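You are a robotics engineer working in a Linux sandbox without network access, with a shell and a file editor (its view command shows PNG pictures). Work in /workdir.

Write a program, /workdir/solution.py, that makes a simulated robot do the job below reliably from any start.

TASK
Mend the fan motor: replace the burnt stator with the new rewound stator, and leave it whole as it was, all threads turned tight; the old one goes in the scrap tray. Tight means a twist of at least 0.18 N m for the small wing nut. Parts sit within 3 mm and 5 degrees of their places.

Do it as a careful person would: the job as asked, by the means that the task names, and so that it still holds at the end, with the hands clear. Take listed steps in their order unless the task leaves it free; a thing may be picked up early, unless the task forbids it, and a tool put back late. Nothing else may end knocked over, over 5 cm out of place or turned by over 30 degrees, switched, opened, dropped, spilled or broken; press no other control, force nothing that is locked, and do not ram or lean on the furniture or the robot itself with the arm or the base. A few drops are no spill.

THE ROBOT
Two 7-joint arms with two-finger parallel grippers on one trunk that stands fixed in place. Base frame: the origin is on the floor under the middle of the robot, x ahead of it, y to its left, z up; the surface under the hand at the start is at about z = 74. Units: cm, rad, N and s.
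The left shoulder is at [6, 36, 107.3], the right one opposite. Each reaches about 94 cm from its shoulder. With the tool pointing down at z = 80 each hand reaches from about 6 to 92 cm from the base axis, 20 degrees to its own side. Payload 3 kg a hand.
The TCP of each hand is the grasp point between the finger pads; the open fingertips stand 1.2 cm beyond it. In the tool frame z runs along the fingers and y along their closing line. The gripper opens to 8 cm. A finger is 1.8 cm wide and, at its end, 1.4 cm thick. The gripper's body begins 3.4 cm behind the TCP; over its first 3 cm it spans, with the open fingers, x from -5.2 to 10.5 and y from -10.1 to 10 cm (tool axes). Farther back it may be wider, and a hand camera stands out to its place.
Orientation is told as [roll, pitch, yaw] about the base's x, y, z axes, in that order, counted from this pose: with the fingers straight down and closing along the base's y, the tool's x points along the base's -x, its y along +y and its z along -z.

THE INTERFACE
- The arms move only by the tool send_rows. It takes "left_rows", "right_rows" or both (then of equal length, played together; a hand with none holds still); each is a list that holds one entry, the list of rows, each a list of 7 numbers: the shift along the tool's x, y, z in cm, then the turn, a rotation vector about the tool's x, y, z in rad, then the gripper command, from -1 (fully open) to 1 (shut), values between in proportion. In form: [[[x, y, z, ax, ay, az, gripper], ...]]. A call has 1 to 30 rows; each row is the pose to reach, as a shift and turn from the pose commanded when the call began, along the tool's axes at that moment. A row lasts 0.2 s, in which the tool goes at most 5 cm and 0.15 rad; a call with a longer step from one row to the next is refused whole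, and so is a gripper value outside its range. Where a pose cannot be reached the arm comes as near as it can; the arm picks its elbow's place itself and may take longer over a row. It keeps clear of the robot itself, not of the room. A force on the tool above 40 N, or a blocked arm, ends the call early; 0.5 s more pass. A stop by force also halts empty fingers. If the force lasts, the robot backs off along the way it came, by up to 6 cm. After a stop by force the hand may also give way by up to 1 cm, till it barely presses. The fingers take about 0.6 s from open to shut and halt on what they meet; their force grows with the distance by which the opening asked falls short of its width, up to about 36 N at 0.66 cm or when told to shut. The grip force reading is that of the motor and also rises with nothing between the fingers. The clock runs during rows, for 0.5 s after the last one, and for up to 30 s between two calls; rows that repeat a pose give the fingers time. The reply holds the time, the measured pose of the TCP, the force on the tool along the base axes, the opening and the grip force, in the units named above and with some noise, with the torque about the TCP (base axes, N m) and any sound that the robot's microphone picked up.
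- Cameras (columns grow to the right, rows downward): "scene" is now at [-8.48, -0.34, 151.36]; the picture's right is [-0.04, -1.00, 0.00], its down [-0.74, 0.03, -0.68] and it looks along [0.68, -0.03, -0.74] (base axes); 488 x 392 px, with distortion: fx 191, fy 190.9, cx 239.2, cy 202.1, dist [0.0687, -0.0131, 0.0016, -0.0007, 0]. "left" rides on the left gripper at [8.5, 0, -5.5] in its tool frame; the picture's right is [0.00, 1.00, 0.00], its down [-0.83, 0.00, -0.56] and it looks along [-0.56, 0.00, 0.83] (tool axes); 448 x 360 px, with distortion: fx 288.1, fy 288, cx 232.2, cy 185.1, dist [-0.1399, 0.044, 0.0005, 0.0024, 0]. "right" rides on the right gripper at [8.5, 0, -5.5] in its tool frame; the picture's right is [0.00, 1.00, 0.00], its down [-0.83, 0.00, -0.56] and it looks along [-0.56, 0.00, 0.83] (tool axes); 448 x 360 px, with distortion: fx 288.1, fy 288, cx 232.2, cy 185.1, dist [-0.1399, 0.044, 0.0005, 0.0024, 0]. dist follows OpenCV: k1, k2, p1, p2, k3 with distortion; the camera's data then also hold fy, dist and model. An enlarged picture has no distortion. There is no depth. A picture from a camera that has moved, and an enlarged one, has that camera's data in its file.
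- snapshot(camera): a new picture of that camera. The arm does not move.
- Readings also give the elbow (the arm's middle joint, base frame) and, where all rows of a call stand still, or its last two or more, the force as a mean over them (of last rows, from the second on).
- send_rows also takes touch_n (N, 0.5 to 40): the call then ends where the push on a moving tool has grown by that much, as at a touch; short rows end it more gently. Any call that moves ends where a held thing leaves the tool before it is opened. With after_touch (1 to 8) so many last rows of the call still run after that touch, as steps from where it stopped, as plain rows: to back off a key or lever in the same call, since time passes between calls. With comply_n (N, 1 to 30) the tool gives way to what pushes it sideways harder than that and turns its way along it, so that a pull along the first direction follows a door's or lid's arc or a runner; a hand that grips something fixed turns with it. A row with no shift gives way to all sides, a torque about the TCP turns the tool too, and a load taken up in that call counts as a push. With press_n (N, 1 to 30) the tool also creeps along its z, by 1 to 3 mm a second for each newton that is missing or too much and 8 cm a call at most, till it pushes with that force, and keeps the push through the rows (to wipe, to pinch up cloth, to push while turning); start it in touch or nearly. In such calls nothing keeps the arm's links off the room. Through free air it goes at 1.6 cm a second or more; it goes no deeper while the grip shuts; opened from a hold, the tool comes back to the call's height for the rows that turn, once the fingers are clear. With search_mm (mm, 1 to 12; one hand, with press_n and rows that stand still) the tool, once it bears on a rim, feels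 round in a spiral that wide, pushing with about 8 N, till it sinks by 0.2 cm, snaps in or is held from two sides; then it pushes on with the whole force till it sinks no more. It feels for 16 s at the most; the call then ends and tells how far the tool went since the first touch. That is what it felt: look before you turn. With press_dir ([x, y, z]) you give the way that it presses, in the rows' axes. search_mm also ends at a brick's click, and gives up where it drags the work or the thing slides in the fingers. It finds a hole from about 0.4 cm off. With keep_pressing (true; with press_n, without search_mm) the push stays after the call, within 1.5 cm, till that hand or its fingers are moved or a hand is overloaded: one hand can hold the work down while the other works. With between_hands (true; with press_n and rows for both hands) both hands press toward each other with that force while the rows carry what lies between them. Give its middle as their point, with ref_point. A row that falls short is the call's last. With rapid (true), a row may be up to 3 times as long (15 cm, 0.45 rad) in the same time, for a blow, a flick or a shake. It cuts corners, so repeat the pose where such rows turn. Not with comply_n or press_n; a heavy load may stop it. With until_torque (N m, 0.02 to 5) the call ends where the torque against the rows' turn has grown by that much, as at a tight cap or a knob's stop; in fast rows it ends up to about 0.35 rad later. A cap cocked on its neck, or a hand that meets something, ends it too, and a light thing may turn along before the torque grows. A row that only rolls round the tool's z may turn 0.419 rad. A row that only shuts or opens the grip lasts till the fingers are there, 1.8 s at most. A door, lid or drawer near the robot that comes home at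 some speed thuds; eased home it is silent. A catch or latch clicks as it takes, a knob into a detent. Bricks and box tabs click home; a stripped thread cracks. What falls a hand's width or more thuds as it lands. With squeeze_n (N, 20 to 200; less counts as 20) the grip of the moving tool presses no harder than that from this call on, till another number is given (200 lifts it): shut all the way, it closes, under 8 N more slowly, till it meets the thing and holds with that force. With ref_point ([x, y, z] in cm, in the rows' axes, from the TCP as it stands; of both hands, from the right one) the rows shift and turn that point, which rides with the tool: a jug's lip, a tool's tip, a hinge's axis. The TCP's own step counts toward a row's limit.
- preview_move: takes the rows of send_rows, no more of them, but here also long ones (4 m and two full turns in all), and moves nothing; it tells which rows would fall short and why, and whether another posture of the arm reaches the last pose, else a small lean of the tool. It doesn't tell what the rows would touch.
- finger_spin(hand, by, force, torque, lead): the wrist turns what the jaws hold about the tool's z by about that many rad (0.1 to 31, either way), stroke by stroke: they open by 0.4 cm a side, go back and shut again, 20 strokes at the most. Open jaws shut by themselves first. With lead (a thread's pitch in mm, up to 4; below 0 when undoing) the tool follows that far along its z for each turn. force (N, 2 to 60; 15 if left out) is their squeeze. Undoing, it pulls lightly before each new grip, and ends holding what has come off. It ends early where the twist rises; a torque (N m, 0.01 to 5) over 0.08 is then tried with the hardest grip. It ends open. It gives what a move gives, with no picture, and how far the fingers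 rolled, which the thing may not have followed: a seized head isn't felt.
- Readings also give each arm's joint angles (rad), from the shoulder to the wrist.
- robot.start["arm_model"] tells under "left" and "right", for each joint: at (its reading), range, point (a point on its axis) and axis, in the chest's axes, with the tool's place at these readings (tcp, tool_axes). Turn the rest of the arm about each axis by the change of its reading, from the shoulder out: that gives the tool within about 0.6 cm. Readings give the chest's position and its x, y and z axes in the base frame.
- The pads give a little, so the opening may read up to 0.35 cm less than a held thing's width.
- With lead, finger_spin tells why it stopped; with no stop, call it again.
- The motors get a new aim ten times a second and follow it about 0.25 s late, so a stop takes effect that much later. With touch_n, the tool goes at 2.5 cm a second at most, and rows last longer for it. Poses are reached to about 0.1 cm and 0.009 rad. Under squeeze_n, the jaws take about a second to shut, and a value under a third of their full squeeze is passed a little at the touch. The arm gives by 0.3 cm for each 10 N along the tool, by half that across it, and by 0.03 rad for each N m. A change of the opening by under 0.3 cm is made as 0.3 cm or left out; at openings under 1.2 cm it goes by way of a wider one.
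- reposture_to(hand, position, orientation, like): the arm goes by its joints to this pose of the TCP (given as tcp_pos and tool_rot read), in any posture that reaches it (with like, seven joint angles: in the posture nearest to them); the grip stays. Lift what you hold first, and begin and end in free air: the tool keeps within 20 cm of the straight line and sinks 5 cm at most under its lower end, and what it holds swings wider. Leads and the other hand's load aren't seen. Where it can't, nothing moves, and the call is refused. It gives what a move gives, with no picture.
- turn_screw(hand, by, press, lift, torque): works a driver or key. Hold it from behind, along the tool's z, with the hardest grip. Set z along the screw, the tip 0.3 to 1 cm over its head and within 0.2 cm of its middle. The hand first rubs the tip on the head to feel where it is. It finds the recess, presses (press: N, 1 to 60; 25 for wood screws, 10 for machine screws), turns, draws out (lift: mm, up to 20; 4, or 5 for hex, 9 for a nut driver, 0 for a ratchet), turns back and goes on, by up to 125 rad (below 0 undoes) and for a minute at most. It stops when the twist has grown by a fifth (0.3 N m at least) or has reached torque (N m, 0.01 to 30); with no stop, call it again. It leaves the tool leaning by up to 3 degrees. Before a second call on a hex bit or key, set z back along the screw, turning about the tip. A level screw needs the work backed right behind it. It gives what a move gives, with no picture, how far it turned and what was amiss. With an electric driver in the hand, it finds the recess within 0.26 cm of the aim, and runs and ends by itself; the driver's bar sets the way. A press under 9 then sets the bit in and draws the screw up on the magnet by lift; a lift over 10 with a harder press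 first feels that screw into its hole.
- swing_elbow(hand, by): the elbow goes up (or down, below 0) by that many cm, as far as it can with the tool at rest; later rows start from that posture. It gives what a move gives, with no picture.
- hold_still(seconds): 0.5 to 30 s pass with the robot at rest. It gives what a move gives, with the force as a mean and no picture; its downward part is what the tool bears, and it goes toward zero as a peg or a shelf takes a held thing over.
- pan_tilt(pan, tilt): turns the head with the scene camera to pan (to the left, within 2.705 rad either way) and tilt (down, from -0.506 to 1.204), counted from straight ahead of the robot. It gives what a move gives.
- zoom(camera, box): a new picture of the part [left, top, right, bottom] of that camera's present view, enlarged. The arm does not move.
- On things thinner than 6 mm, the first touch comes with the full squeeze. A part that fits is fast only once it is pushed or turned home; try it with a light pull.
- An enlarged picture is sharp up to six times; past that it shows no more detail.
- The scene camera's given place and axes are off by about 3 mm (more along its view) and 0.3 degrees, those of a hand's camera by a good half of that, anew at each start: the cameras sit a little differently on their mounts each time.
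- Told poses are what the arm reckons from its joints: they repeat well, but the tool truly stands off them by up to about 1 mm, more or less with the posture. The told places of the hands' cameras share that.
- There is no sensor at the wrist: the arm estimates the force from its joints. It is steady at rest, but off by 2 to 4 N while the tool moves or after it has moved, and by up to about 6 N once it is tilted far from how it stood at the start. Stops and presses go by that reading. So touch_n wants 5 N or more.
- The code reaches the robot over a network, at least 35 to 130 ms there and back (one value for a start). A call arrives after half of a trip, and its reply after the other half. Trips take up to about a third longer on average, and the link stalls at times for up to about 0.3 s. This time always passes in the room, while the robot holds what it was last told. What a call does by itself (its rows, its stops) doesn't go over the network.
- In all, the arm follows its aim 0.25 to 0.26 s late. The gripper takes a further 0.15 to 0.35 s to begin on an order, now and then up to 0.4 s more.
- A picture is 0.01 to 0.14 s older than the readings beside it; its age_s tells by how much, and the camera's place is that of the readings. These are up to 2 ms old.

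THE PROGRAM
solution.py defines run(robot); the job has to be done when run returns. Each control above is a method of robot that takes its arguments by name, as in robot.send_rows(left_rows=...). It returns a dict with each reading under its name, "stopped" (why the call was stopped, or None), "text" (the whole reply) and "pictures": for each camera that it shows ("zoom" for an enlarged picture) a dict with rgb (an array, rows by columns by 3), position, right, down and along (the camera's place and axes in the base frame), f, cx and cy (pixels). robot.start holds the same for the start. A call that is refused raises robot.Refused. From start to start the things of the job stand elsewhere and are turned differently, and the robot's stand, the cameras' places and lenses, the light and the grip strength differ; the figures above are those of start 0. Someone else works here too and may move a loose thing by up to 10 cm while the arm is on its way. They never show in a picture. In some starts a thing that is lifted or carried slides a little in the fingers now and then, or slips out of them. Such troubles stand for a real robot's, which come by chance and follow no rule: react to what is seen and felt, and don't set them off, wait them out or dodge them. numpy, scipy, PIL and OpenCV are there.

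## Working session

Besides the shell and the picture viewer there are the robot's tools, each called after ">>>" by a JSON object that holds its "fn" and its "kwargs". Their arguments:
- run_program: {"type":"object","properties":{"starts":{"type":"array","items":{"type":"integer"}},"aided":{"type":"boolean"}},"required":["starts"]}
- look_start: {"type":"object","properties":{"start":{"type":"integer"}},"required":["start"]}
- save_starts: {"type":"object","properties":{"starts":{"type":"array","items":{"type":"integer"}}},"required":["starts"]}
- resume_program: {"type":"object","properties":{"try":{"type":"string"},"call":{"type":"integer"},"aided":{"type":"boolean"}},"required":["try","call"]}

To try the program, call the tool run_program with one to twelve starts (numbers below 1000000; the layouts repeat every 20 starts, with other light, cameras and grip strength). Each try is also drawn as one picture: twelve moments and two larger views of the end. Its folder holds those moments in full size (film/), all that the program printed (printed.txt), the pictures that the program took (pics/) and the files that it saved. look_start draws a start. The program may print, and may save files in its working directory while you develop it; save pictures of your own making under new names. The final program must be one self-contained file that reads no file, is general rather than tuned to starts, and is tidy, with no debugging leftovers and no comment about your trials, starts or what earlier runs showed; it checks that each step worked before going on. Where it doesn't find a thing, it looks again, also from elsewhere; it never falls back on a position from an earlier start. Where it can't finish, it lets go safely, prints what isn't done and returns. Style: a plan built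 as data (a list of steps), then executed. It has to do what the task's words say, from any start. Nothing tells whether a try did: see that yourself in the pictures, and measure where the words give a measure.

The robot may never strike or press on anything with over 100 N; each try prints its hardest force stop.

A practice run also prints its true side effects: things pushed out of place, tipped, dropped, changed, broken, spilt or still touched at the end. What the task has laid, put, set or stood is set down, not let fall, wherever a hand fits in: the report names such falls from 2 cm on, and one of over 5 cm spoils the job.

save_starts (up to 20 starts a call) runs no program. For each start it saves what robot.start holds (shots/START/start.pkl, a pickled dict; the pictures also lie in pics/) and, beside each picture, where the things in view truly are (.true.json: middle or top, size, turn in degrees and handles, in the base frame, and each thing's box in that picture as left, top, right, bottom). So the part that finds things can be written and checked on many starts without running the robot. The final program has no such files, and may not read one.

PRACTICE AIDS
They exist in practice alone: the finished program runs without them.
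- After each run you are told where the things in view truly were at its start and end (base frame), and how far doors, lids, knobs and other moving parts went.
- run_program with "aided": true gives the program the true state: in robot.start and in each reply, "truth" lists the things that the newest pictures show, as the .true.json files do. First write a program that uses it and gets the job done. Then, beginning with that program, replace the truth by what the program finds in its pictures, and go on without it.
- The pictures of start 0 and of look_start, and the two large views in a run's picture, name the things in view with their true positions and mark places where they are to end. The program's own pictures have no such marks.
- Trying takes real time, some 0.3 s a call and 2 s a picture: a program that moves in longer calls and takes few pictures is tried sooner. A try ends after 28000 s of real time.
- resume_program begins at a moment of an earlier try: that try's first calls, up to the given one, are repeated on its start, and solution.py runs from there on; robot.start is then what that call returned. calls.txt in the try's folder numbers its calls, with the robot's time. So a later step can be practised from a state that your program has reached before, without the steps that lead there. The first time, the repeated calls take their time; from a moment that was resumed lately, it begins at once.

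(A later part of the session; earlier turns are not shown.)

```bash
cd /workdir && cat src/b_shapes.py
```

```text
# ---------------------------------------------------------------- the things

STUD_ANGLES = (0.0, 120 * DEG, 240 * DEG)
STUD_RADIUS = 8.0
STUD_TOP = 9.8
SHAFT_TOP = 11.7
CORE_TOP = 3.5
CAN = 3.05
NUT_SEAT, NUT_FREE, PITCH, THREAD = 8.5, 9.1, 0.1, 6.0
LEAN = 45 * DEG


class Spread:
    """How far a thing may be from where it is expected: sideways, in height, in tilt and in yaw."""

    def __init__(self, aside, height, tilt, yaw):
        self.aside, self.height, self.tilt, self.yaw = aside, height, tilt * DEG, yaw * DEG


ROUGH, RESTING, DRIFTED = Spread(2.5, 2.0, 4, 15), Spread(1.0, 0.3, 3, 12), Spread(2.0, 0.2, 1, 15)
HELD, SLIPPED, SLIDING, SPUN = Spread(0.6, 0.7, 8, 8), Spread(1.2, 1.2, 35, 25), Spread(0.4, 2.0, 3, 0), Spread(0.4, 0.7, 1, 90)


@dataclass
class Shape:
    """The room a kind of thing takes, how it is held, and where it goes in the motor."""
    columns: list             # upright cylinders: x, y, radius, top
    grip: tuple = None        # the TCP's place on it
    grip_width: float = 0.0
    opening: float = 0.0      # of the fingers as they come down
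    grip_yaws: tuple = None   # None where any will do
    lean: float = 0.0         # of the hand
    seat: float = 0.0         # its height in the motor
    entry: float = 0.0        # the height at which it comes free
    rests: tuple = (0,)       # tilts in degrees at which it may lie
    waist: tuple = None       # where it is taken when it has fallen over


def studs(radius, top):
    return [(*(STUD_RADIUS * toward(angle))[:2], radius, top) for angle in STUD_ANGLES]


SHAPES = {
    'housing': Shape([(0, 0, 9.0, 5.2), (0, 0, 6.9, 6.6), (0, 11, 2.2, 2.5), (0, -11, 2.2, 2.5), *studs(0.3, STUD_TOP)]),
    'stator': Shape([(0, 0, 5.2, CORE_TOP), (0, 0, 0.75, SHAFT_TOP)], (0, 0, 10.2), 1.5, 4.0, seat=3.0, entry=6.8,
                    rests=(0, 18, 115), waist=(0, 0, 9.5)),
    'bearing': Shape([(0, 0, 1.75, 1.1)], (0, 0, 1.58), 3.4, 5.2, lean=LEAN, seat=7.2, entry=14.7),
    'ring': Shape([(0, 0, 1.5, 0.7)], (0, 0, 1.58), 2.9, 4.8, lean=LEAN, seat=8.3, entry=14.7),
    'cover': Shape([(0, 0, 7.2, 3.5), (0, 0, 2.3, 5.0), *studs(1.0, 3.3)], (0, 0, 4.95), 4.55, 6.5, lean=LEAN, seat=5.2, entry=11.2),
    'capacitor': Shape([(0, 0, 1.2, 1.3), (CAN, 0, 1.45, 5.2)], (CAN, 0, 3.4), 2.7, 4.6, (0.0,), seat=10.2, entry=14.7,
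                       rests=(0, 90, -90, 180), waist=(CAN, 0, 3.8)),
    'nut': Shape([(0, 0, 1.7, 1.8)], (0, 0, 2.0), 3.3, 4.6, (90 * DEG, -90 * DEG), seat=NUT_SEAT, entry=STUD_TOP,
                 rests=(0, 92, 118, 180), waist=(0, 0, 1.2)),
    'tray': Shape([(0, 0, 8, 0.4), *[(x, y, 2.0, 3.0) for x in np.arange(-6, 7, 2) for y in np.arange(-6.5, 7, 1.85) if max(abs(x), abs(y)) > 5.9]]),
    'leaflet': Shape([(x + 1.5, y, 1.5, min(2 * x + 1.5, 26.5)) for x in np.arange(0, 18, 1.5) for y in range(-20, 21, 2)]),
    'block': Shape([(0, 0, 7.8, 2.6)]),
    'lump': Shape([(0, 0, 3.5, 2.6)]),
}


class Thing:
    def __init__(self, name, kind, pose, mounted=False):
        self.name, self.kind, self.shape = name, kind, SHAPES[kind]
        self.pose, self.spread, self.mounted = pose, ROUGH, mounted

    def underside(self):
        """Points all over the thing's footprint, in its own frame."""
        turn = np.array([toward(a) for a in np.arange(0, 2 * np.pi, 0.15)])
        return np.vstack([(x, y, 0) + r * turn for x, y, radius, _ in self.shape.columns for r in np.arange(radius, 0, -0.6)])


class Terrain:
    """The heights of everything on the bench, each thing grown sideways by a margin."""
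    CELL, LOW, CELLS = 0.2, vec(-10, -100), (650, 1000)

    def __init__(self, things, table, margin):
        self.height = np.full(self.CELLS, table, np.float32)
        columns = [(thing.pose @ vec(x, y, top), radius) for thing in things for x, y, radius, top in thing.shape.columns]
        for top, radius in sorted(columns, key=lambda column: column[0][2]):
            row, column = np.round((top[:2] - self.LOW) / self.CELL).astype(int)
            cv2.circle(self.height, (int(column), int(row)), round((radius + margin) / self.CELL), float(max(top[2], table)), -1)

    def overlap(self, points):
        """How far the points would have to rise to be above it all."""
        cells = np.clip(np.round((points[:, :2] - self.LOW) / self.CELL).astype(int), 0, np.array(self.CELLS) - 1)
        return float((self.height[cells[:, 0], cells[:, 1]] - points[:, 2]).max())
```

```bash
cd /workdir && cat src/c_vision.py
```

```text
# ---------------------------------------------------------------- outlines

def circle(radius, height, side=0, at=(0, 0), count=48):
    """Samples of an edge: point, direction, and the brighter side (1 the left or inner, -1 the other, 0 either)."""
    turns = np.arange(count) * 2 * np.pi / count
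    return np.array([(*(vec(*at, height) + radius * toward(a)), *toward(a + np.pi / 2), side) for a in turns])


def lines(corners, spacing, side=0):
    samples = []
    for a, b in zip(np.array(corners, float), np.array(corners[1:], float)):
        count = max(round(norm(b - a) / spacing), 1)
        samples += [(*(a + (b - a) * (k + 0.5) / count), *((b - a) / norm(b - a)), side) for k in range(count)]
    return np.array(samples)


def turned(edges, angle):
    turn = spin(up(angle)).T
    return np.hstack([edges[:, :3] @ turn, edges[:, 3:6] @ turn, edges[:, 6:]])


class Outline:
    """What a thing shows: fixed edges, the flanks of rods, and solids that hide what lies behind them.

    Rods and solids are upright cylinders (x, y, radius, bottom, top). Detail is in pixels per cm.
    The outline repeats after a turn by the period; a fit counts from the least score on.
    """

    def __init__(self, detail, least, edges, solids=(), rods=(), period=0.0):
        self.detail, self.least, self.edges, self.rods, self.period = detail, least, np.vstack(edges), rods, period
        self.solids = np.array([*solids, *rods], float).reshape(-1, 5)
        self.middle = self.edges[:, :3].mean(0)
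        self.extent = norm(self.edges[:, :3] - self.middle).max()
        rims = [circle(radius, z, at=(x, y), count=16) for x, y, radius, *ends in self.solids for z in ends]
        self.points = np.vstack([np.zeros((1, 7)), self.edges, *rims])[:, :3]
        x, y, radius, bottom, top = self.solids.T
        self.bulk = np.average([x, y, (bottom + top) / 2], 1, radius ** 2 * (top - bottom)) if len(x) else self.middle

    def seen_from(self, eye):
        edges = [self.edges]
        for x, y, radius, bottom, top in self.rods:
            sight = level(eye - vec(x, y, 0))
            for way in (-1, 1) if norm(sight) > 1.5 * radius else ():
                foot = vec(x, y, 0) + radius * toward(np.arctan2(sight[1], sight[0]) + way * np.arccos(radius / norm(sight)))
                edges.append(lines([foot + up(bottom), foot + up(top)], (top - bottom) / 14))
        return np.vstack(edges)


def hidden(points, eye, solids):
    """Which of the points lie behind one of the solids."""
    ray, start = (eye - points)[:, None], points[:, None, :2] - solids[:, :2]
    rise = np.where(abs(ray[..., 2]) < 1e-6, 1e-6, ray[..., 2])
    ends = np.clip([(solids[:, k] + skin - points[:, 2:]) / rise for k, skin in ((3, 0.03), (4, -0.03))], 0, 1)
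    low, high = ends.min(0), ends.max(0)
    nearest = np.clip(-(start * ray[..., :2]).sum(-1) / ((ray[..., :2] ** 2).sum(-1) + 1e-9), low, high)
    return ((high > low) & (norm(start + nearest[..., None] * ray[..., :2]) < solids[:, 2] - 0.025)).any(1)


def finger_solids(width):
    parts = [(-0.3, 0.72, 0.72, -1, 1.1), (0.3, 0.72, 0.72, -1, 1.1), (0, 1.3, 1.1, -2.2, -0.6), (0, 2.0, 1.3, -5, -2)]
    return np.array([(x, way * (y + width / 2), *rest) for x, y, *rest in parts for way in (-1, 1)])


WING = [(0.7, 0.19), (1.01, 0.29), (1.66, 0.94), (1.675, 1.46), (1.525, 1.71), (1.05, 1.725), (0.54, 0.86)]
LUG = [(7.05, 1.16), (8.4, 0.9), (8.9, 0.39)]
PAD = [(0.9, 4.91, 0.7), (0.9, 4.91, -0.55), (0.9, 4.79, -0.55), (0.9, 3.88, -1.49)]
STUDS = [(*(STUD_RADIUS * toward(angle))[:2], 0.29, 5.4, STUD_TOP - 0.15) for angle in STUD_ANGLES]
RIM = [(7.99 * x - 0.9 * dx, 8.46 * y - 0.9 * dy, 2.6) for x, y, dx, dy in
       ((1, -1, 0, -1), (1, 1, 0, 1), (1, 1, 1, 0), (-1, 1, -1, 0), (-1, 1, 0, 1), (-1, -1, 0, -1), (-1, -1, -1, 0), (1, -1, 1, 0))]
EAR = np.vstack([lines([(x, y, 3.2) for x, y in LUG + [(x, -y) for x, y in LUG[::-1]]], 0.25), circle(0.375, 3.2, 0, (STUD_RADIUS, 0), 12)])

OUTLINES = {
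    'housing': Outline(7, 0.45, [circle(8.98, 5.2, count=64), circle(5.36, 5.8, -1, count=64), *[circle(0.19, 9.74, 0, stud[:2], 8) for stud in STUDS]],
                       [(0, 0, 8.9, 1, 5.15)], STUDS, 120 * DEG),
    'stator': Outline(8, 0.42, [circle(0.481, 11.68, -1, count=32), circle(0.747, 11.55, count=32),
                          *[circle(0.35, 2.85, -1, 1.927 * toward(a * DEG)[:2], 14) for a in range(30, 360, 60)]],
                      [(0, 0, 5.1, 1.5, 2.8), (0, 0, 0.9, 2.8, 4.2)], [(0, 0, 0.746, 4.3, 11.53)], 60 * DEG),
    'bearing': Outline(18, 0.42, [circle(1.507, 0.79, -1), circle(1.066, 0.83, 1), circle(0.818, 0.67, count=24), circle(1.752, 0.92)], [(0, 0, 1.7, 0, 0.65)]),
    'ring': Outline(18, 0.5, [circle(1.494, 0.68, count=64), circle(0.777, 0.7)], [(0, 0, 1.48, 0, 0.65)]),
    'cover': Outline(8, 0.42, [circle(4.605, 3.04, 1, count=64), circle(5.19, 3.035, -1, count=64), circle(7.1, 2.53), circle(0.835, 4.93, -1, count=24),
                         *[turned(EAR, angle) for angle in STUD_ANGLES]],
                     [(0, 0, 7.0, 0, 2.4), (0, 0, 2.25, 2.4, 4.85), *[(*stud[:2], 0.85, 2.7, 3.1) for stud in STUDS]], period=120 * DEG),
    'capacitor': Outline(14, 0.5, [circle(1.237, 1.21, count=32), circle(0.756, 1.4, count=24), circle(1.232, 0.07, count=32),
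                              circle(1.355, 1.48, 1, (CAN, 0)), circle(1.31, 5.14, 0, (CAN, 0))],
                         [(CAN, 0, 1.35, 0, 1.45)], [(0, 0, 1.227, 0.1, 1.2), (CAN, 0, 1.352, 1.6, 5.1)], 360 * DEG),
    'nut': Outline(22, 0.38, [circle(0.648, 0.755, count=32), circle(0.341, 0.755, count=20), circle(0.685, 0.015, count=24),
                        *[lines([(way * x, y, z) for x, z in WING], 0.12) for way in (-1, 1) for y in (-0.143, 0.143)]],
                   [(0, 0, 0.66, 0.05, 0.72), *[(way * x, 0, 0.14, np.interp(x, (0.7, 1, 1.6), (0.25, 0.35, 1.0)), min(1.7 * x - 0.2, 1.67))
                                                for way in (-1, 1) for x in np.arange(0.7, 1.6, 0.11)]], period=180 * DEG),
    'stud': Outline(30, 0.38, [circle(0.199, 1.29, count=24), circle(0.397, 0, -1, count=24)], rods=[(0, 0, 0.299, 0.05, 1.15)]),
    'tray': Outline(4, 0.65, [lines(RIM + RIM[:1], 0.5)], period=180 * DEG),
    'leaflet': Outline(2, 0.6, [lines([(0, -21, 0), (0, 21, 0), (13.5, 21, 26.5), (13.5, -21, 26.5), (0, -21, 0)], 0.8, -1)], period=360 * DEG),
    'fingers': Outline(20, 0.6, [lines([(x, way * y, z) for x, y, z in PAD], 0.06, way) for way in (-1, 1)]),
}


# ---------------------------------------------------------------- pictures

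def camera_pose(picture):
    return Pose(picture['position'], np.array([picture['right'], picture['down'], picture['along']]).T)


class View:
    """A picture without distortion, with its camera and with the solids that may stand in the way."""

    def __init__(self, picture, screens=()):
        self.pose = camera_pose(picture)
        self.f, self.centre = picture['f'], vec(picture['cx'], picture['cy'])
        self.rgb = cv2.GaussianBlur(picture['rgb'].astype(np.float32), (0, 0), 0.8)
        self.size, self.screens = vec(*self.rgb.shape[1::-1]), screens

    def project(self, points):
        local = self.pose.inv() @ points
        return self.centre + self.f * local[..., :2] / np.maximum(local[..., 2:], 0.1)

    def ground(self, pixels, height):
        """The points at that height which these pixels show."""
        rays = np.insert((pixels - self.centre) / self.f, 2, 1.0, axis=-1) @ self.pose.R.T
        return self.pose.p + rays * (height - self.pose.p[2]) / np.minimum(rays[..., 2:], -0.01)

    def scale(self, point):
        return self.f / (self.pose.inv() @ point)[2]

    def edges(self, outline, pose):
        """The outline's visible samples: their points, pixels, normals in the picture, and brighter sides."""
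        edges = outline.seen_from(pose.inv() @ self.pose.p)
        points = pose @ edges[:, :3]
        pixels = self.project(points)
        along = self.project(points + 0.01 * edges[:, 3:6] @ pose.R.T) - pixels
        seen = (pixels > 3).all(1) & (pixels < self.size - 4).all(1)
        for place, solids in [(pose, outline.solids), *self.screens]:
            seen[seen] = ~hidden(place.inv() @ points[seen], place.inv() @ self.pose.p, solids)
        normals = along[:, ::-1] * (1, -1) / (norm(along)[:, None] + 1e-9)
        return points[seen], pixels[seen], normals[seen], edges[seen, 6]

    def edge_offsets(self, pixels, normals, sides, reach):
        """How far along each normal the likeliest edge lies, and how clear it is."""
        steps = np.arange(-2 * np.ceil(reach) - 2, 2 * np.ceil(reach) + 3) / 2
        profile = 0
        for aside in (-1.5, 0, 1.5):
            track = (pixels + aside * normals[:, ::-1] * (-1, 1))[:, None] + steps[:, None] * normals[:, None]
            profile = profile + cv2.remap(self.rgb, track.astype(np.float32), None, cv2.INTER_LINEAR, borderMode=cv2.BORDER_REPLICATE)
        slope = (profile[:, 2:] - profile[:, :-2]) / (profile.mean((1, 2), keepdims=True) + 45)
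        slope = np.sqrt((slope ** 2).mean(2)) * (slope.mean(2) * sides[:, None] >= 0)
        before, middle, after, steps = slope[:, :-2], slope[:, 1:-1], slope[:, 2:], steps[2:-2]
        clear = (middle >= np.maximum(before, after)) * middle / (middle + 0.03)
        peak = np.arange(len(pixels)), np.argmax(clear * np.exp(-0.5 * (steps / reach) ** 2), 1)
        rest = (after - before)[peak] / np.maximum((2 * middle - before - after)[peak], 1e-6)
        return steps[peak[1]] + np.clip(rest, -1, 1) / 4, clear[peak]


class Matcher:
    """Rates poses of an outline by how well its edges run along those of a scaled-down view."""

    def __init__(self, view, outline, point, reach, coarse=1.0):
        self.view, self.outline = view, outline
        self.zoom = min(outline.detail / coarse / view.scale(point), 1.0)
        self.step = 2.5 / (self.zoom * view.scale(point) * outline.extent)
        self.reach = int(reach * view.scale(point) * self.zoom) + 2
        small = np.log(cv2.resize(view.rgb, None, fx=self.zoom, fy=self.zoom, interpolation=cv2.INTER_AREA) + 12)
        dx, dy = (cv2.Sobel(small, -1, *order) / 8 for order in ((1, 0), (0, 1)))
        power = (dx ** 2 + dy ** 2).mean(2) + 0.02 ** 2
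        field = [dx.mean(2) / np.sqrt(power), dy.mean(2) / np.sqrt(power), (dx ** 2 - dy ** 2).mean(2) / power, 2 * (dx * dy).mean(2) / power]
        self.field = np.pad(np.stack(field, -1), [(self.reach + 1,) * 2] * 2 + [(0, 0)])

    def slide(self, pose, reach=None):
        """The best score within reach (in pixels) of the pose, and the pose shifted level to where it is found."""
        reach = self.reach if reach is None else min(reach, self.reach)
        points, pixels, normals, sides = self.view.edges(self.outline, pose)
        if len(points) < 20:
            return 0.0, pose
        (x, y), half = normals.T, 1 - abs(sides) / 2
        weights = np.stack([sides * x / 2, sides * y / 2, half * (x * x - y * y), half * 2 * x * y], 1).astype(np.float32)
        u, v = np.round((pixels + 0.5) * self.zoom - 0.5).astype(int).T + self.reach + 1 - reach
        windows = np.lib.stride_tricks.sliding_window_view(self.field, (2 * reach + 1,) * 2, (0, 1))
        scores = np.tensordot(weights, windows[v, u], 2) / (len(points) + 15)
        shift = vec(*np.unravel_index(scores.argmax(), scores.shape)[::-1]) - reach
        middle = points.mean(0)
        return float(scores.max()), pose.moved(self.view.ground(self.view.project(middle) + shift / self.zoom, middle[2]) - middle)


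def nudged(pose, change, pivot):
    turn = spin(change[3:])
    return Pose(pivot + change[:3] + turn @ (pose.p - pivot), turn @ pose.R)


def steps_over(limit, step):
    return np.arange(-(limit // step), limit // step + 1) * step


def rough_fit(matcher, guess, spread):
    """Tries the yaws, heights and tilts within the spread, each at every shift."""
    outline, eye, step = matcher.outline, matcher.view.pose.p, matcher.step
    yaws = steps_over(min(spread.yaw, outline.period / 2), step)
    heights = guess.p[2] + steps_over(spread.height, 0.8 * step * (eye[2] - guess.p[2]))
    tilts = steps_over(spread.tilt, 2 * step * outline.extent / max(np.ptp(outline.edges[:, 2]), outline.extent))

    def varied(pose, height, yaw=0.0, tilt=(0, 0)):
        pivot = pose @ outline.middle
        shift = (eye - pivot) * (height - pose.p[2]) / (eye - pivot)[2]
        return nudged(pose, vec(*shift, *(vec(*tilt, 0) + yaw * pose.R[:, 2])), pivot)

    def best(poses, reach):
        return max((matcher.slide(pose, reach) for pose in poses), key=first)

    _, pose = best([varied(guess, height, yaw) for yaw in yaws for height in heights], None)
    if len(tilts) > 1:
        _, pose = best([varied(pose, pose.p[2], 0, (x, y)) for x in tilts for y in tilts], 8)
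        _, pose = best([varied(pose, pose.p[2], yaw) for yaw in yaws], 8)
    return best([varied(pose, height) for height in heights], 5)


def fine_fit(views, outline, pose, guess, spread):
    """Draws the outline onto the nearest edges of the views, held to the guess as far as the spread says."""
    doubt = vec(spread.aside, spread.aside, spread.height, spread.tilt, spread.tilt, max(spread.yaw, 0.01)) / 2
    for share in (2.5, 1.8, 1.2, 0.8, 0.6, 0.6):
        pivot, rows = pose @ outline.middle, []
        for view in views:
            points, pixels, normals, sides = view.edges(outline, pose)
            if len(points) >= 20:
                reach = max(share * view.scale(pivot) / outline.detail, 1.5)
                offsets, clear = view.edge_offsets(pixels, normals, sides, reach)
                pull = np.insert(normals, 2, -(normals * (pixels - view.centre)).sum(1) / view.f, axis=1) @ view.pose.R.T
                pull *= view.f / (view.pose.inv() @ points)[:, 2:]
                weight = clear * 25 / len(points) / max(0.012 * view.scale(pivot), 0.4) ** 2
                rows.append(np.column_stack([pull, np.cross(points - pivot, pull), offsets, weight, 0 * weight + reach / 3]))
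        if not rows:
            break
        slopes, (offsets, weight, width) = np.vstack(rows)[:, :6], np.vstack(rows)[:, 6:].T
        away, change = vec(*(pivot - guess @ outline.middle), *rotvec(pose.R @ guess.R.T)), np.zeros(6)
        for _ in range(5):
            trust = weight / (1 + ((offsets - slopes @ change) / width) ** 2)
            change = np.linalg.solve(slopes.T * trust @ slopes + np.diag(doubt ** -2), slopes.T * trust @ offsets - away / doubt ** 2)
        pose = nudged(pose, change, pivot)
    return pose


def locate(views, outline, guess, spread):
    """The pose near the guess that fits the views best, and its score between 0 and 1."""
    matcher = Matcher(views[0], outline, guess @ outline.middle, spread.aside)
    pose = fine_fit(views, outline, rough_fit(matcher, guess, spread)[1], guess, spread)
    return matcher.slide(pose, 0)[0], pose


def scan(view, outline, point, reach, tilts=(0,)):
    """The best fit of a thing that rests on the point's level, at one of the tilts and in any yaw."""
    matcher, fits = Matcher(view, outline, point, reach, 1.6), []
    for tilt in tilts:
        for yaw in np.arange(0, 2 * np.pi if tilt else outline.period + 1e-3, matcher.step):
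            turn = spin(up(yaw)) @ spin((tilt * DEG, 0, 0))
            height = point[2] - (outline.points @ turn[2]).min() + turn[2] @ outline.bulk
            fits.append(matcher.slide(Pose(view.ground(view.project(point), height) - turn @ outline.bulk, turn)))
    near = Spread(0.1 * outline.extent, 0.1 * outline.extent, 14 if outline.extent < 10 else 2, 6)
    return max((locate([view], outline, pose, near) for _, pose in sorted(fits, key=first)[-4:]), key=first)


def levelled(kind, pose):
    """Takes out a tilt that is too small to be told from such a thing's outline."""
    if kind in ('stator', 'cover') or pose.tilt > 6 * DEG:
        return pose
    middle = OUTLINES[kind].middle
    return upright(pose @ middle, pose.yaw) @ Pose(-middle)


GRID = 0.4
AREA = np.stack(np.meshgrid(np.arange(10, 110, GRID), np.arange(-75, 75, GRID), [0], indexing='ij'), -1)[:, :, 0]


def bare_mat(view, table):
    """Which cells of the area are in the picture, and which of them show the mat's green."""
    pixels = view.project(AREA + up(table))
    shown = ((pixels > 1) & (pixels < view.size - 2)).all(-1)
    smooth = cv2.GaussianBlur(view.rgb, (0, 0), GRID / 3 * view.scale(view.ground(view.size / 2, table)))
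    colours = np.log(cv2.remap(smooth, pixels.astype(np.float32), None, cv2.INTER_LINEAR) + 12)
    green = colours[..., 1] - colours[..., 0]
    return shown, shown & (green > 0.55 * np.percentile(green[shown], 85))


def depth_within(mask):
    return cv2.distanceTransform(np.pad(mask, 1).astype(np.uint8), cv2.DIST_L2, 5)[1:-1, 1:-1] * GRID


def bench_of(mat):
    """For each cell, how far it lies within the outline of the mat."""
    wide = cv2.morphologyEx(mat.astype(np.uint8), cv2.MORPH_OPEN, np.ones((15, 15)))
    contours = cv2.findContours(wide, cv2.RETR_EXTERNAL, cv2.CHAIN_APPROX_SIMPLE)[0]
    if not contours:
        raise Trouble('the bench is not seen')
    return depth_within(cv2.fillConvexPoly(0 * wide, cv2.convexHull(max(contours, key=cv2.contourArea)), 1))


def blobs(mask, thickness, spacing):
    """Points that cover the parts of the mask which are that thick, the thickest first."""
    depth, points = depth_within(mask), []
    while depth.max() >= thickness / 2:
        points.append(AREA[np.unravel_index(depth.argmax(), depth.shape)])
        depth[norm(AREA - points[-1]) < spacing + depth.max() / 2] = 0
    return points


class Camera:
    def __init__(self, link, name, arm=None):
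        self.link, self.name, self.arm = link, name, arm
        self.lens = link.robot.start['pictures'][name]
        pose = camera_pose(self.lens)
        self.mount = self.carrier.inv() @ pose
        self.offset = pose.R.T @ (pose.p - self.carrier.p)

    @property
    def carrier(self):
        return self.arm.pose if self.arm else Pose()

    def look(self, points, others=()):
        """An enlarged picture that just holds the points."""
        lens = self.lens
        size, focal = vec(*lens['rgb'].shape[1::-1]), vec(lens['f'], lens.get('fy', lens['f']))
        local = (self.carrier @ self.mount).inv() @ points
        rays = np.clip(local[:, :2] / np.maximum(local[:, 2:], 0.5), -0.65 * size / focal, 0.65 * size / focal)
        bent = cv2.projectPoints(np.insert(rays, 2, 1, axis=1), np.zeros(3), np.zeros(3), np.eye(3), vec(*lens.get('dist', [0] * 5)))[0]
        pixels = np.clip(bent[:, 0] * focal + (lens['cx'], lens['cy']), 0, size)
        half = size / 2 * np.clip((np.ptp(pixels, axis=0) / size).max(), 1 / 6, 1)
        middle = np.clip((pixels.min(0) + pixels.max(0)) / 2, half, size - half)
        box = [float(x) for x in (*(middle - half), *(middle + half))]
        screens = [(thing.pose, OUTLINES[thing.kind].solids) for thing in others if thing.kind in OUTLINES]
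        if self.arm:
            screens.append((self.arm.pose, finger_solids(self.arm.width)))
        view = View(self.link.call('zoom', camera=self.name, box=box)['pictures']['zoom'], screens)
        view.pose.p = self.carrier.p + view.pose.R @ self.offset
        return view

    def frame(self, outline, pose, spread, others):
        corners = box_points((-1, -1, -1), (1, 1, 1), 9) * (vec(spread.aside, spread.aside, spread.height) * 0.7 + 0.2)
        return self.look(np.vstack([pose @ outline.edges[::3, :3] + corner for corner in corners]), others)

    def calibrate(self):
        """Learns where the camera truly sits, from the look of its own open fingers."""
        outline, spread = OUTLINES['fingers'], Spread(0.7, 0.7, 0.01, 0)
        view = self.frame(outline, self.arm.pose, spread, ())
        view.screens = ()
        score, pose = locate([view], outline, self.arm.pose, spread)
        if score < outline.least:
            raise Trouble(f'the {self.name} camera does not see its fingers')
        self.offset = view.pose.R.T @ (view.pose.p - pose.p)

    def measure(self, kind, guess, spread, others):
        """The pose of such a thing near the guess, or None."""
        outline = OUTLINES[kind]
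        view = self.frame(outline, guess, spread, others)
        if kind == 'stator':
            spread = Spread(spread.aside, spread.height, spread.tilt / DEG, 30)
        score, pose = locate([view], outline, guess, spread)
        if kind == 'stator':
            pose = pose @ upright(up(0), -(guess.inv() @ pose).yaw)
        return levelled(kind, pose) if score > outline.least else None

    def spot(self, kind, point, reach, tilts, others):
        """The pose of such a thing that rests near the point, or None."""
        outline = OUTLINES[kind]
        span = outline.extent + reach
        view = self.look(point + box_points((-span, -span, 0), (span, span, outline.points[:, 2].max()), 99), others)
        score, pose = scan(view, outline, point, reach, tilts)
        return levelled(kind, pose) if score > outline.least else None
```

```bash
cd /workdir && sed -n 1,440p src/d_job.py
```

```text
# ---------------------------------------------------------------- the bench

MARGINS = (2.0, 1.2, 0.6, 0.25)
STATIONS = ((0, 0), None, (-8, 20), (-8, -20), (14, 8), (-14, 0))


class Bench:
    """Knows where the things are, and moves the hands among them."""

    def __init__(self, robot):
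        self.link = Link(robot)
        self.arms = [Arm(self.link, 'left'), Arm(self.link, 'right')]
        self.eyes = {arm: Camera(self.link, arm.side, arm) for arm in self.arms}
        self.head = Camera(self.link, 'scene')
        self.table = 74.0
        self.room = None    # for each cell of AREA, its distance from the bench's edge
        self.things = {}
        self.places = {}    # where the parts belong, in the housing's frame

    # ---- where things are

    @property
    def housing(self):
        return self.things['housing']

    def add(self, name, kind, pose, mounted=False):
        self.things[name] = Thing(name, kind, pose, mounted)
        return self.things[name]

    def others(self, thing):
        for arm in self.arms:
            if arm.load:
                arm.load.pose = arm.pose @ arm.hold.inv()
        return [other for other in self.things.values() if other is not thing]

    def terrain(self, margin, without=(), floor=-1.0):
        loads = [arm.load for arm in self.arms]
        return Terrain([t for t in self.things.values() if t not in without and t not in loads], self.table + floor, margin)

    def place_of(self, thing):
        return self.housing.pose @ self.places[thing.name]

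    def measure(self, arm, thing, spread=None):
        """Measures the thing with that hand's camera. Tells whether it is seen."""
        others = self.others(thing)
        pose = self.eyes[arm].measure(thing.kind, thing.pose, spread or thing.spread, others)
        if pose:
            thing.pose, thing.spread = pose, RESTING
        return bool(pose)

    def see_load(self, arm):
        """Measures how the thing sits in the fingers. Tells whether it is seen."""
        seen = self.measure(arm, arm.load, HELD) or self.measure(arm, arm.load, SLIPPED)
        arm.take(arm.load)
        return seen

    def check_load(self, arm):
        if not self.see_load(arm):
            raise Trouble(f'the {arm.load.name} is not seen in the fingers')

    def see_motor(self, arm, spread=DRIFTED):
        """Measures the motor, which may creep in its cradle, by its cover or else by its housing."""
        part = self.things['cover'] if self.things['cover'].mounted else self.housing
        pose = self.eyes[arm].measure(part.kind, self.place_of(part), spread, self.others(part))
        if not pose:
            raise Trouble('the motor is not seen')
        shift = upright(level(pose.p) + up(self.table), pose.yaw) @ self.housing.pose.inv()
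        for thing in self.things.values():
            if thing.mounted:
                thing.pose = shift @ thing.pose

    # ---- searching

    def look_over(self, point, height):
        """Brings a free hand's camera over the point, or as near as it gets. Tells the arm."""
        for arm in sorted(self.arms, key=lambda arm: norm(arm.shoulder - point)):
            x, y = np.clip(point[0], 36, 70), np.clip(point[1] * arm.sign + 4, -12, 50) * arm.sign
            pose = hand_pose((x, y, self.table + height), arm.sign * 90 * DEG, 40 * DEG)
            if not arm.load and self.reaches(arm, [pose]):
                self.travel(arm, pose, 8)
                return arm
        raise Trouble('no hand can look there')

    def oddities(self, camera, known):
        """The camera's view of the bench, and the cells that show neither the mat nor a known thing."""
        view = camera.look(AREA[::20, ::20].reshape(-1, 3) + up(self.table))
        shown, mat = bare_mat(view, self.table)
        if self.room is None:
            self.room = bench_of(mat)
        odd = shown & ~mat & (self.room > 1.5)
        screens = [(t.pose, [(x, y, radius, -2, top) for x, y, radius, top in t.shape.columns]) for t in known]
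        for pose, solids in screens + view.screens:
            odd[odd] = ~hidden(pose.inv() @ (AREA[odd] + up(self.table)), pose.inv() @ view.pose.p, solids + vec(0, 0, 0.6, 0, 0.4))
        return view, odd

    def sightings(self, camera, thing, support):
        """Poses in which the camera sees such a thing: on the mat, in its place, on the motor or in the tray."""
        others, extent = self.others(thing), OUTLINES[thing.kind].extent
        reach = 0.6 * extent + 1.5
        view, odd = self.oddities(camera, [other for other in others if other.kind in OUTLINES])
        points = sorted(blobs(odd, 0.45 * extent, reach), key=lambda point: norm(point - level(thing.pose.p)))
        for point in points[:8]:
            point = view.ground(view.project(point + up(self.table)), self.table + support)
            yield camera.spot(thing.kind, point, reach, thing.shape.rests, others)
        if thing.name in self.places:
            way = (thing.shape.entry - thing.shape.seat) / 2
            yield camera.measure(thing.kind, self.place_of(thing).moved(up(way)), Spread(0.8, way + 0.5, 12, 180), others)
            terrain = self.terrain(0, [thing], 0)
            for holder in (self.housing, self.things['tray']):
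                for point in (holder.pose.p + 5.3 * toward(turn * DEG) for turn in range(30, 360, 60)):
                    if norm(level(point - thing.pose.p)) < 20:
                        yield camera.spot(thing.kind, point + up(terrain.overlap(point[None])), 4, thing.shape.rests, others)

    def search(self, camera, thing, support=0.0):
        """Looks for the thing with that camera. Tells whether it is found."""
        twins = [other for other in self.others(thing) if other.kind == thing.kind]
        for pose in self.sightings(camera, thing, support):
            if pose and all(norm(level(pose.p - twin.pose.p)) > 1.5 for twin in twins):
                if pose.tilt < 30 * DEG and OUTLINES[thing.kind].period:
                    pose = pose @ upright(up(0), wrap(pose.yaw, thing.pose.yaw, OUTLINES[thing.kind].period) - pose.yaw)
                thing.pose, thing.spread = pose, ROUGH
                if thing.name in self.places:
                    thing.mounted = norm(level(pose.p - self.place_of(thing).p)) < 0.6 and pose.tilt < 20 * DEG
                return True
        return False

    def find(self, thing, support=0.0):
        """Looks for a thing from over its last place, then from the head and from other places."""
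        for station in STATIONS:
            if station is None:
                self.clear_hands()
            camera = self.eyes[self.look_over(thing.pose.p + (*station, 0), 30)] if station else self.head
            if self.search(camera, thing, support):
                return
        raise Trouble(f'the {thing.name} is not to be seen')

    # ---- moving about

    def other(self, arm):
        return self.arms[arm is self.arms[0]]

    def travel(self, arm, goal, opening=None):
        """Goes to the goal, no higher over the things than it has to."""
        if goal is not arm.home:
            self.rest(self.other(arm))
        points = hand_points(max(arm.width, opening or 0))
        if arm.load:
            points = np.vstack([points, arm.hold.inv() @ arm.load.underside()])
        terrain = self.terrain(1.2)
        route = arm.route(arm.pose, goal)
        need = np.array([pose.p[2] + terrain.overlap(pose @ points) + 1.2 for pose in route])
        apart = abs(np.arange(len(route))[:, None] - np.arange(len(route)))
        heights = (need - 0.8 * np.maximum(apart - 4, 0)).max(1)
        route = [pose.moved(up(max(height - pose.p[2], 0))) for pose, height in zip(route, heights)]
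        if route[0].p[2] > arm.pose.p[2] + 0.3:
            arm.go(route[0], 2.5)
        if opening is not None:
            arm.opening = opening
        arm.follow(route[2:-1:2] + route[-1:], 3.5)
        if route[-1].p[2] > goal.p[2] + 0.1 and goal is not arm.home:
            arm.go(goal, 1.5)

    def rest(self, arm):
        if norm(level(arm.pose.p - arm.home.p)) > 3 or arm.pose.p[2] < arm.home.p[2] - 3 or arm.pose.gap(arm.home)[1] > 0.2:
            self.travel(arm, arm.home)

    def clear_hands(self):
        for arm in self.arms:
            self.rest(arm)

    def reaches(self, arm, poses):
        self.rest(self.other(arm))
        return arm.reaches(poses)

    def effort(self, arm, pose):
        """How awkward the pose is for the arm."""
        leaning = pose.R[2, 2] > -0.87 and pose.R[2, 0] > 0
        yaw = arm.yaw_of(pose) * arm.sign / DEG
        awkward = abs(yaw - 90) / 45 if leaning else abs(yaw + 30) / 135
        stretch = norm(level(pose.p - arm.shoulder))
        if awkward > 1.01 or stretch > 80 or pose.p[1] * arm.sign < -28:
            return np.inf
        return awkward ** 2 + stretch / 30

    def grips(self, thing, arms):
        """Ways to hold the thing: arms, with tool poses in the thing's own frame."""
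        shape = thing.shape
        yaws = shape.grip_yaws or np.arange(0, 360, 10) * DEG - thing.pose.yaw
        return [(arm, hand_pose(shape.grip, yaw, shape.lean)) for arm in arms for yaw in yaws]

    def choose(self, thing, targets, ways):
        """An arm, a hold and one of the targets, with room for the hand at both ends."""
        hand, body = hand_points(thing.shape.opening), thing.underside() + up(0.6)
        terrains = [self.terrain(margin, [thing]) for margin in MARGINS]

        def crowding(points):
            return next((0.3 * k * k for k, terrain in enumerate(terrains) if terrain.overlap(points) < -0.2), np.inf)

        options, best = [], []
        targets = [(cost + (crowding(target @ body) if target.p[2] < self.table + 0.2 else 0), target) for cost, target in targets]
        for arm, hold in ways:
            start = 0 if arm.load else self.effort(arm, thing.pose @ hold) + crowding(thing.pose @ hold @ hand)
            if start < np.inf:
                options += [(start + cost + self.effort(arm, target @ hold), arm, hold, target) for cost, target in targets]
        for cost, arm, hold, target in sorted(options, key=first):
            if cost >= (best[-1][0] if len(best) == 40 else np.inf):
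                break
            best = sorted(best + [(cost + crowding(target @ hold @ hand), arm, hold, target)], key=first)[:40]
        for cost, arm, hold, target in best[:3] + best[3::4]:
            source, goal = thing.pose @ hold, target @ hold
            if cost < np.inf and self.reaches(arm, [source.moved(up(8)), source, source.moved(up(8)), goal.moved(up(8)), goal]):
                return arm, hold, target
        raise Trouble(f'no hand has room to move the {thing.name}')

    def spots(self, thing):
        """Places on the mat before the motor, with their costs."""
        radius = max(np.hypot(x, y) + r for x, y, r, _ in thing.shape.columns)
        spots = []
        for x in np.arange(-21, -12.5, 2):
            for y in np.arange(-40, 41, 2.5):
                point = self.housing.pose.p + (x, y, 0)
                cell = np.clip(np.round((point - AREA[0, 0])[:2] / GRID).astype(int), 0, np.array(self.room.shape) - 1)
                if self.room[tuple(cell)] > radius + (0 if radius > 6 else 5):
                    cost = norm(level(point - thing.pose.p)) / 15
                    spots += [(cost + abs(turn) / 3, upright(point, thing.pose.yaw + turn)) for turn in np.arange(-90, 91, 30) * DEG]
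        return spots

    # ---- taking and setting down

    def hover(self, thing):
        """How far over its hold a thing is looked at."""
        if thing.mounted and thing.shape.lean:
            return self.table + 18.5 - thing.pose.p[2] - thing.shape.grip[2]
        return {'nut': 4.5, 'cover': 9.0}.get(thing.kind, 6.5)

    def look_down_on(self, arm, thing, hold):
        """Hovers over the hold and measures the thing from there. Tells whether it lies as was thought."""
        before = thing.pose
        self.travel(arm, (thing.pose @ hold).moved(up(self.hover(thing))), thing.shape.opening)
        if not self.measure(arm, thing):
            self.find(thing)
            return False
        far, bent = before.gap(thing.pose)
        return far < 1.2 and bent < 10 * DEG

    def approach(self, thing, targets, arms=None):
        """Brings a hand over the thing, ready to take it to one of the targets."""
        for _ in range(6):
            if thing.pose.tilt > 40 * DEG:
                self.set_upright(thing)
                continue
            arm, hold, target = self.choose(thing, targets(thing), self.grips(thing, arms or self.arms))
            if self.look_down_on(arm, thing, hold):
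                return arm, hold, target
        raise Trouble(f'the {thing.name} does not lie ready to be taken')

    def grasp(self, arm, thing, hold):
        def pose():
            held = thing.pose @ hold
            return hand_pose(held.p, held.yaw, thing.shape.lean) if thing.pose.tilt < 6 * DEG else held

        touched = arm.go(pose().moved(up(2.2)), 0.5, touch_n=12)
        if not (touched or thing.mounted or self.measure(arm, thing)):
            raise Trouble(f'the {thing.name} is no longer under the hand')
        if touched or arm.follow([pose().moved(up(2.2)), pose().moved(up(0.25))], 0.5, touch_n=12):
            raise Trouble(f'the fingers met something at the {thing.name}')
        self.shut_on(arm, thing, pose())

    def shut_on(self, arm, thing, pose):
        arm.settle(pose, 0.07)
        arm.set_fingers(0)
        if not self.grips_now(arm, thing):
            raise Trouble(f'the fingers missed the {thing.name}')
        arm.take(thing)

    def grips_now(self, arm, thing):
        return abs(arm.width - thing.shape.grip_width) < 0.3

    def lift(self, arm):
        """Draws the load straight up, off whatever it sits on."""
        thing, start = arm.load, arm.pose
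        clear = self.table + thing.shape.entry + 0.8 - (start @ arm.hold.inv()).p[2] if thing.mounted else 3.0
        arm.go(start.moved(up(0.8)), 0.3)
        arm.go(start.moved(up(max(clear, 1.5))), 1.2)
        thing.mounted = False

    def pick_up(self, arm, thing, hold):
        self.grasp(arm, thing, hold)
        self.lift(arm)
        self.check_load(arm)

    def release(self, arm):
        """Lets the load go and rises. Tells whether it is seen where it was left."""
        thing = arm.load
        thing.pose, arm.load = arm.pose @ arm.hold.inv(), None
        arm.set_fingers(thing.shape.opening)
        arm.shift(up(self.hover(thing)))
        return self.measure(arm, thing)

    def touch_down(self, arm, goal):
        """Lowers the hand to the goal, or till it is sure to bear on something."""
        for newtons in (6, 9, 12):
            arm.go(goal.moved(up(-0.6)), 0.2, touch_n=newtons)
            if arm.pose.p[2] < goal.p[2] + 0.35:
                return

    def set_down(self, arm, target):
        thing = arm.load
        self.travel(arm, (target @ arm.hold).moved(up(1.5)))
        self.see_load(arm)
        goal = target @ arm.hold
        goal = goal.moved(up(max(self.table + tip_depth(goal) - goal.p[2], 0)))
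        arm.go(goal.moved(up(0.8)), 0.7)
        self.touch_down(arm, goal)
        if not self.release(arm):
            self.find(thing)

    def lay_aside(self, arm):
        _, _, target = self.choose(arm.load, self.spots(arm.load), [(arm, arm.hold)])
        self.set_down(arm, target)

    # ---- a thing that has fallen over

    def first_with_room(self, thing, options):
        """Of options (cost, arm, tool pose), the best for which the hand has room and reach."""
        hand, terrain = hand_points(thing.shape.opening), self.terrain(0.5, [thing], 0.15)
        free = (option for option in sorted(options, key=first) if terrain.overlap(option[2] @ hand) < 0)
        for _, (_, arm, pose) in zip(range(25), free):
            if self.reaches(arm, [pose.moved(up(8)), pose]):
                return arm, pose
        raise Trouble(f'no hand has room to turn the {thing.name} upright')

    def fallen_grips(self, thing):
        """Holds that lean toward the thing's top end, with the fingertips just over what it lies on."""
        x, y, axis = thing.pose.R.T
        across = x if thing.kind == 'nut' else y if axis[2] < -0.9 else np.cross(up(1), axis)
        waist, floor = thing.pose @ vec(*thing.shape.waist), (thing.pose @ OUTLINES[thing.kind].points)[:, 2].min()
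        for yaw in np.arctan2(across[1], across[0]) + vec(-90, 90) * DEG:
            way = np.sign(axis @ toward(yaw))
            for lean in range(0, 55, 5):
                pose = hand_pose(waist, yaw, way * lean * DEG)
                corner = pose.R @ vec(-way * 0.9, 0, 1.2) if lean else up(-1.2)
                pose = pose.moved(corner * min((waist[2] - floor + corner[2] - 0.05) / -corner[2], 0))
                for arm in self.arms:
                    yield norm(level(waist - arm.shoulder)) / 8 + 30 * way * toward(yaw)[0] * lean / 90 - lean - 12 * (way < 0), arm, pose

    def set_upright(self, thing):
        """Takes a fallen thing from its top end, and sets it down as nearly upright as the hand can lean back."""
        arm, pose = self.first_with_room(thing, self.fallen_grips(thing))
        hold = thing.pose.inv() @ pose
        if not self.look_down_on(arm, thing, hold):
            return
        _, _, pose = min(self.fallen_grips(thing), key=lambda option: option[2].gap(thing.pose @ hold)[1])
        arm.go(pose.moved(up(1.5)), 0.5, touch_n=12)
        arm.settle(pose.moved(up(1.0)), 0.07)
        if pose.p[2] - tip_depth(pose) < self.table + 0.3:
            self.touch_down(arm, pose)
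            arm.ease()
        else:
            arm.go(pose, 0.3, touch_n=8)
        self.shut_on(arm, thing, arm.pose)
        self.lift(arm)
        self.see_load(arm)
        options, clear = [], self.terrain(2.5)
        for point in {tuple(spot.p) for _, spot in self.spots(thing) if clear.overlap(upright(spot.p) @ thing.underside()) < 0}:
            for lean in range(-40, 66, 5):
                pose = hand_pose(point, np.copysign(90 * DEG, lean) * arm.sign, lean * DEG)
                turned = pose @ arm.hold.inv()
                depth = max(pose.p[2] - (turned @ OUTLINES[thing.kind].points)[:, 2].min(), tip_depth(pose))
                options.append((max(turned.tilt / DEG, 8) + norm(level(point - thing.pose.p)) / 4, arm, pose.moved(up(depth))))
        _, goal = self.first_with_room(thing, options)
        self.travel(arm, goal.moved(up(1.2)))
        self.touch_down(arm, goal)
        arm.load = None
        arm.set_fingers(thing.shape.opening)
        thing.pose = arm.pose @ arm.hold.inv()
        arm.shift(up(5))
        self.find(thing)

    # ---- after a mishap

    def let_go(self, arm):
        """Opens the fingers a little and draws the hand up."""
        if arm.load:
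            arm.load.pose, arm.load = arm.pose @ arm.hold.inv(), None
        arm.ease()
        arm.set_fingers(min(arm.width + 1.5, 8))
        arm.shift(up(3), slack=4)

    def free_hands(self):
        """Sets down what is held, and tells what was lost."""
        lost = []
        for arm in self.arms:
            thing = arm.load
            if thing and arm.width < 0.12:
                lost.append(thing)
            elif thing and not (thing.kind == 'bearing' and thing.mounted and thing.pose.p[2] < self.table + thing.shape.entry - 0.3):
                self.lift(arm)
                self.lay_aside(arm)
            if arm.pose.gap(arm.home)[0] > 3:
                self.let_go(arm)
        return lost

    def recover(self):
        for thing in self.free_hands():
            self.find(thing)


# ---------------------------------------------------------------- the job

NUTS = ('first nut', 'second nut', 'third nut')
SWING = 95 * DEG


class Job(Bench):
    def __init__(self, robot):
        super().__init__(robot)
        self.turns = dict.fromkeys(NUTS, 0.0)    # how far each nut is off its seat

    # ---- looking round

    def prepare(self):
        for arm in self.arms:
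            self.eyes[arm].calibrate()
            arm.shift(up(max(arm.home.p[2] - arm.pose.p[2], 0)))
        self.clear_hands()

    def discover(self, name, kind, support):
        """Finds a thing that has not been seen yet, resting that high over the bench."""
        thing = Thing(name, kind, upright((55, 0, self.table)))
        self.things.pop(name, None)
        self.clear_hands()
        if not self.search(self.head, thing, support):
            self.find(thing, support)
        return self.add(name, kind, upright(level(thing.pose.p) + up(self.table + support), thing.pose.yaw))

    def survey_motor(self):
        self.things, self.places = {'leaflet': self.things['leaflet']}, {}
        cover = self.discover('cover', 'cover', SHAPES['cover'].seat)
        self.add('burnt stator', 'stator', cover.pose)
```

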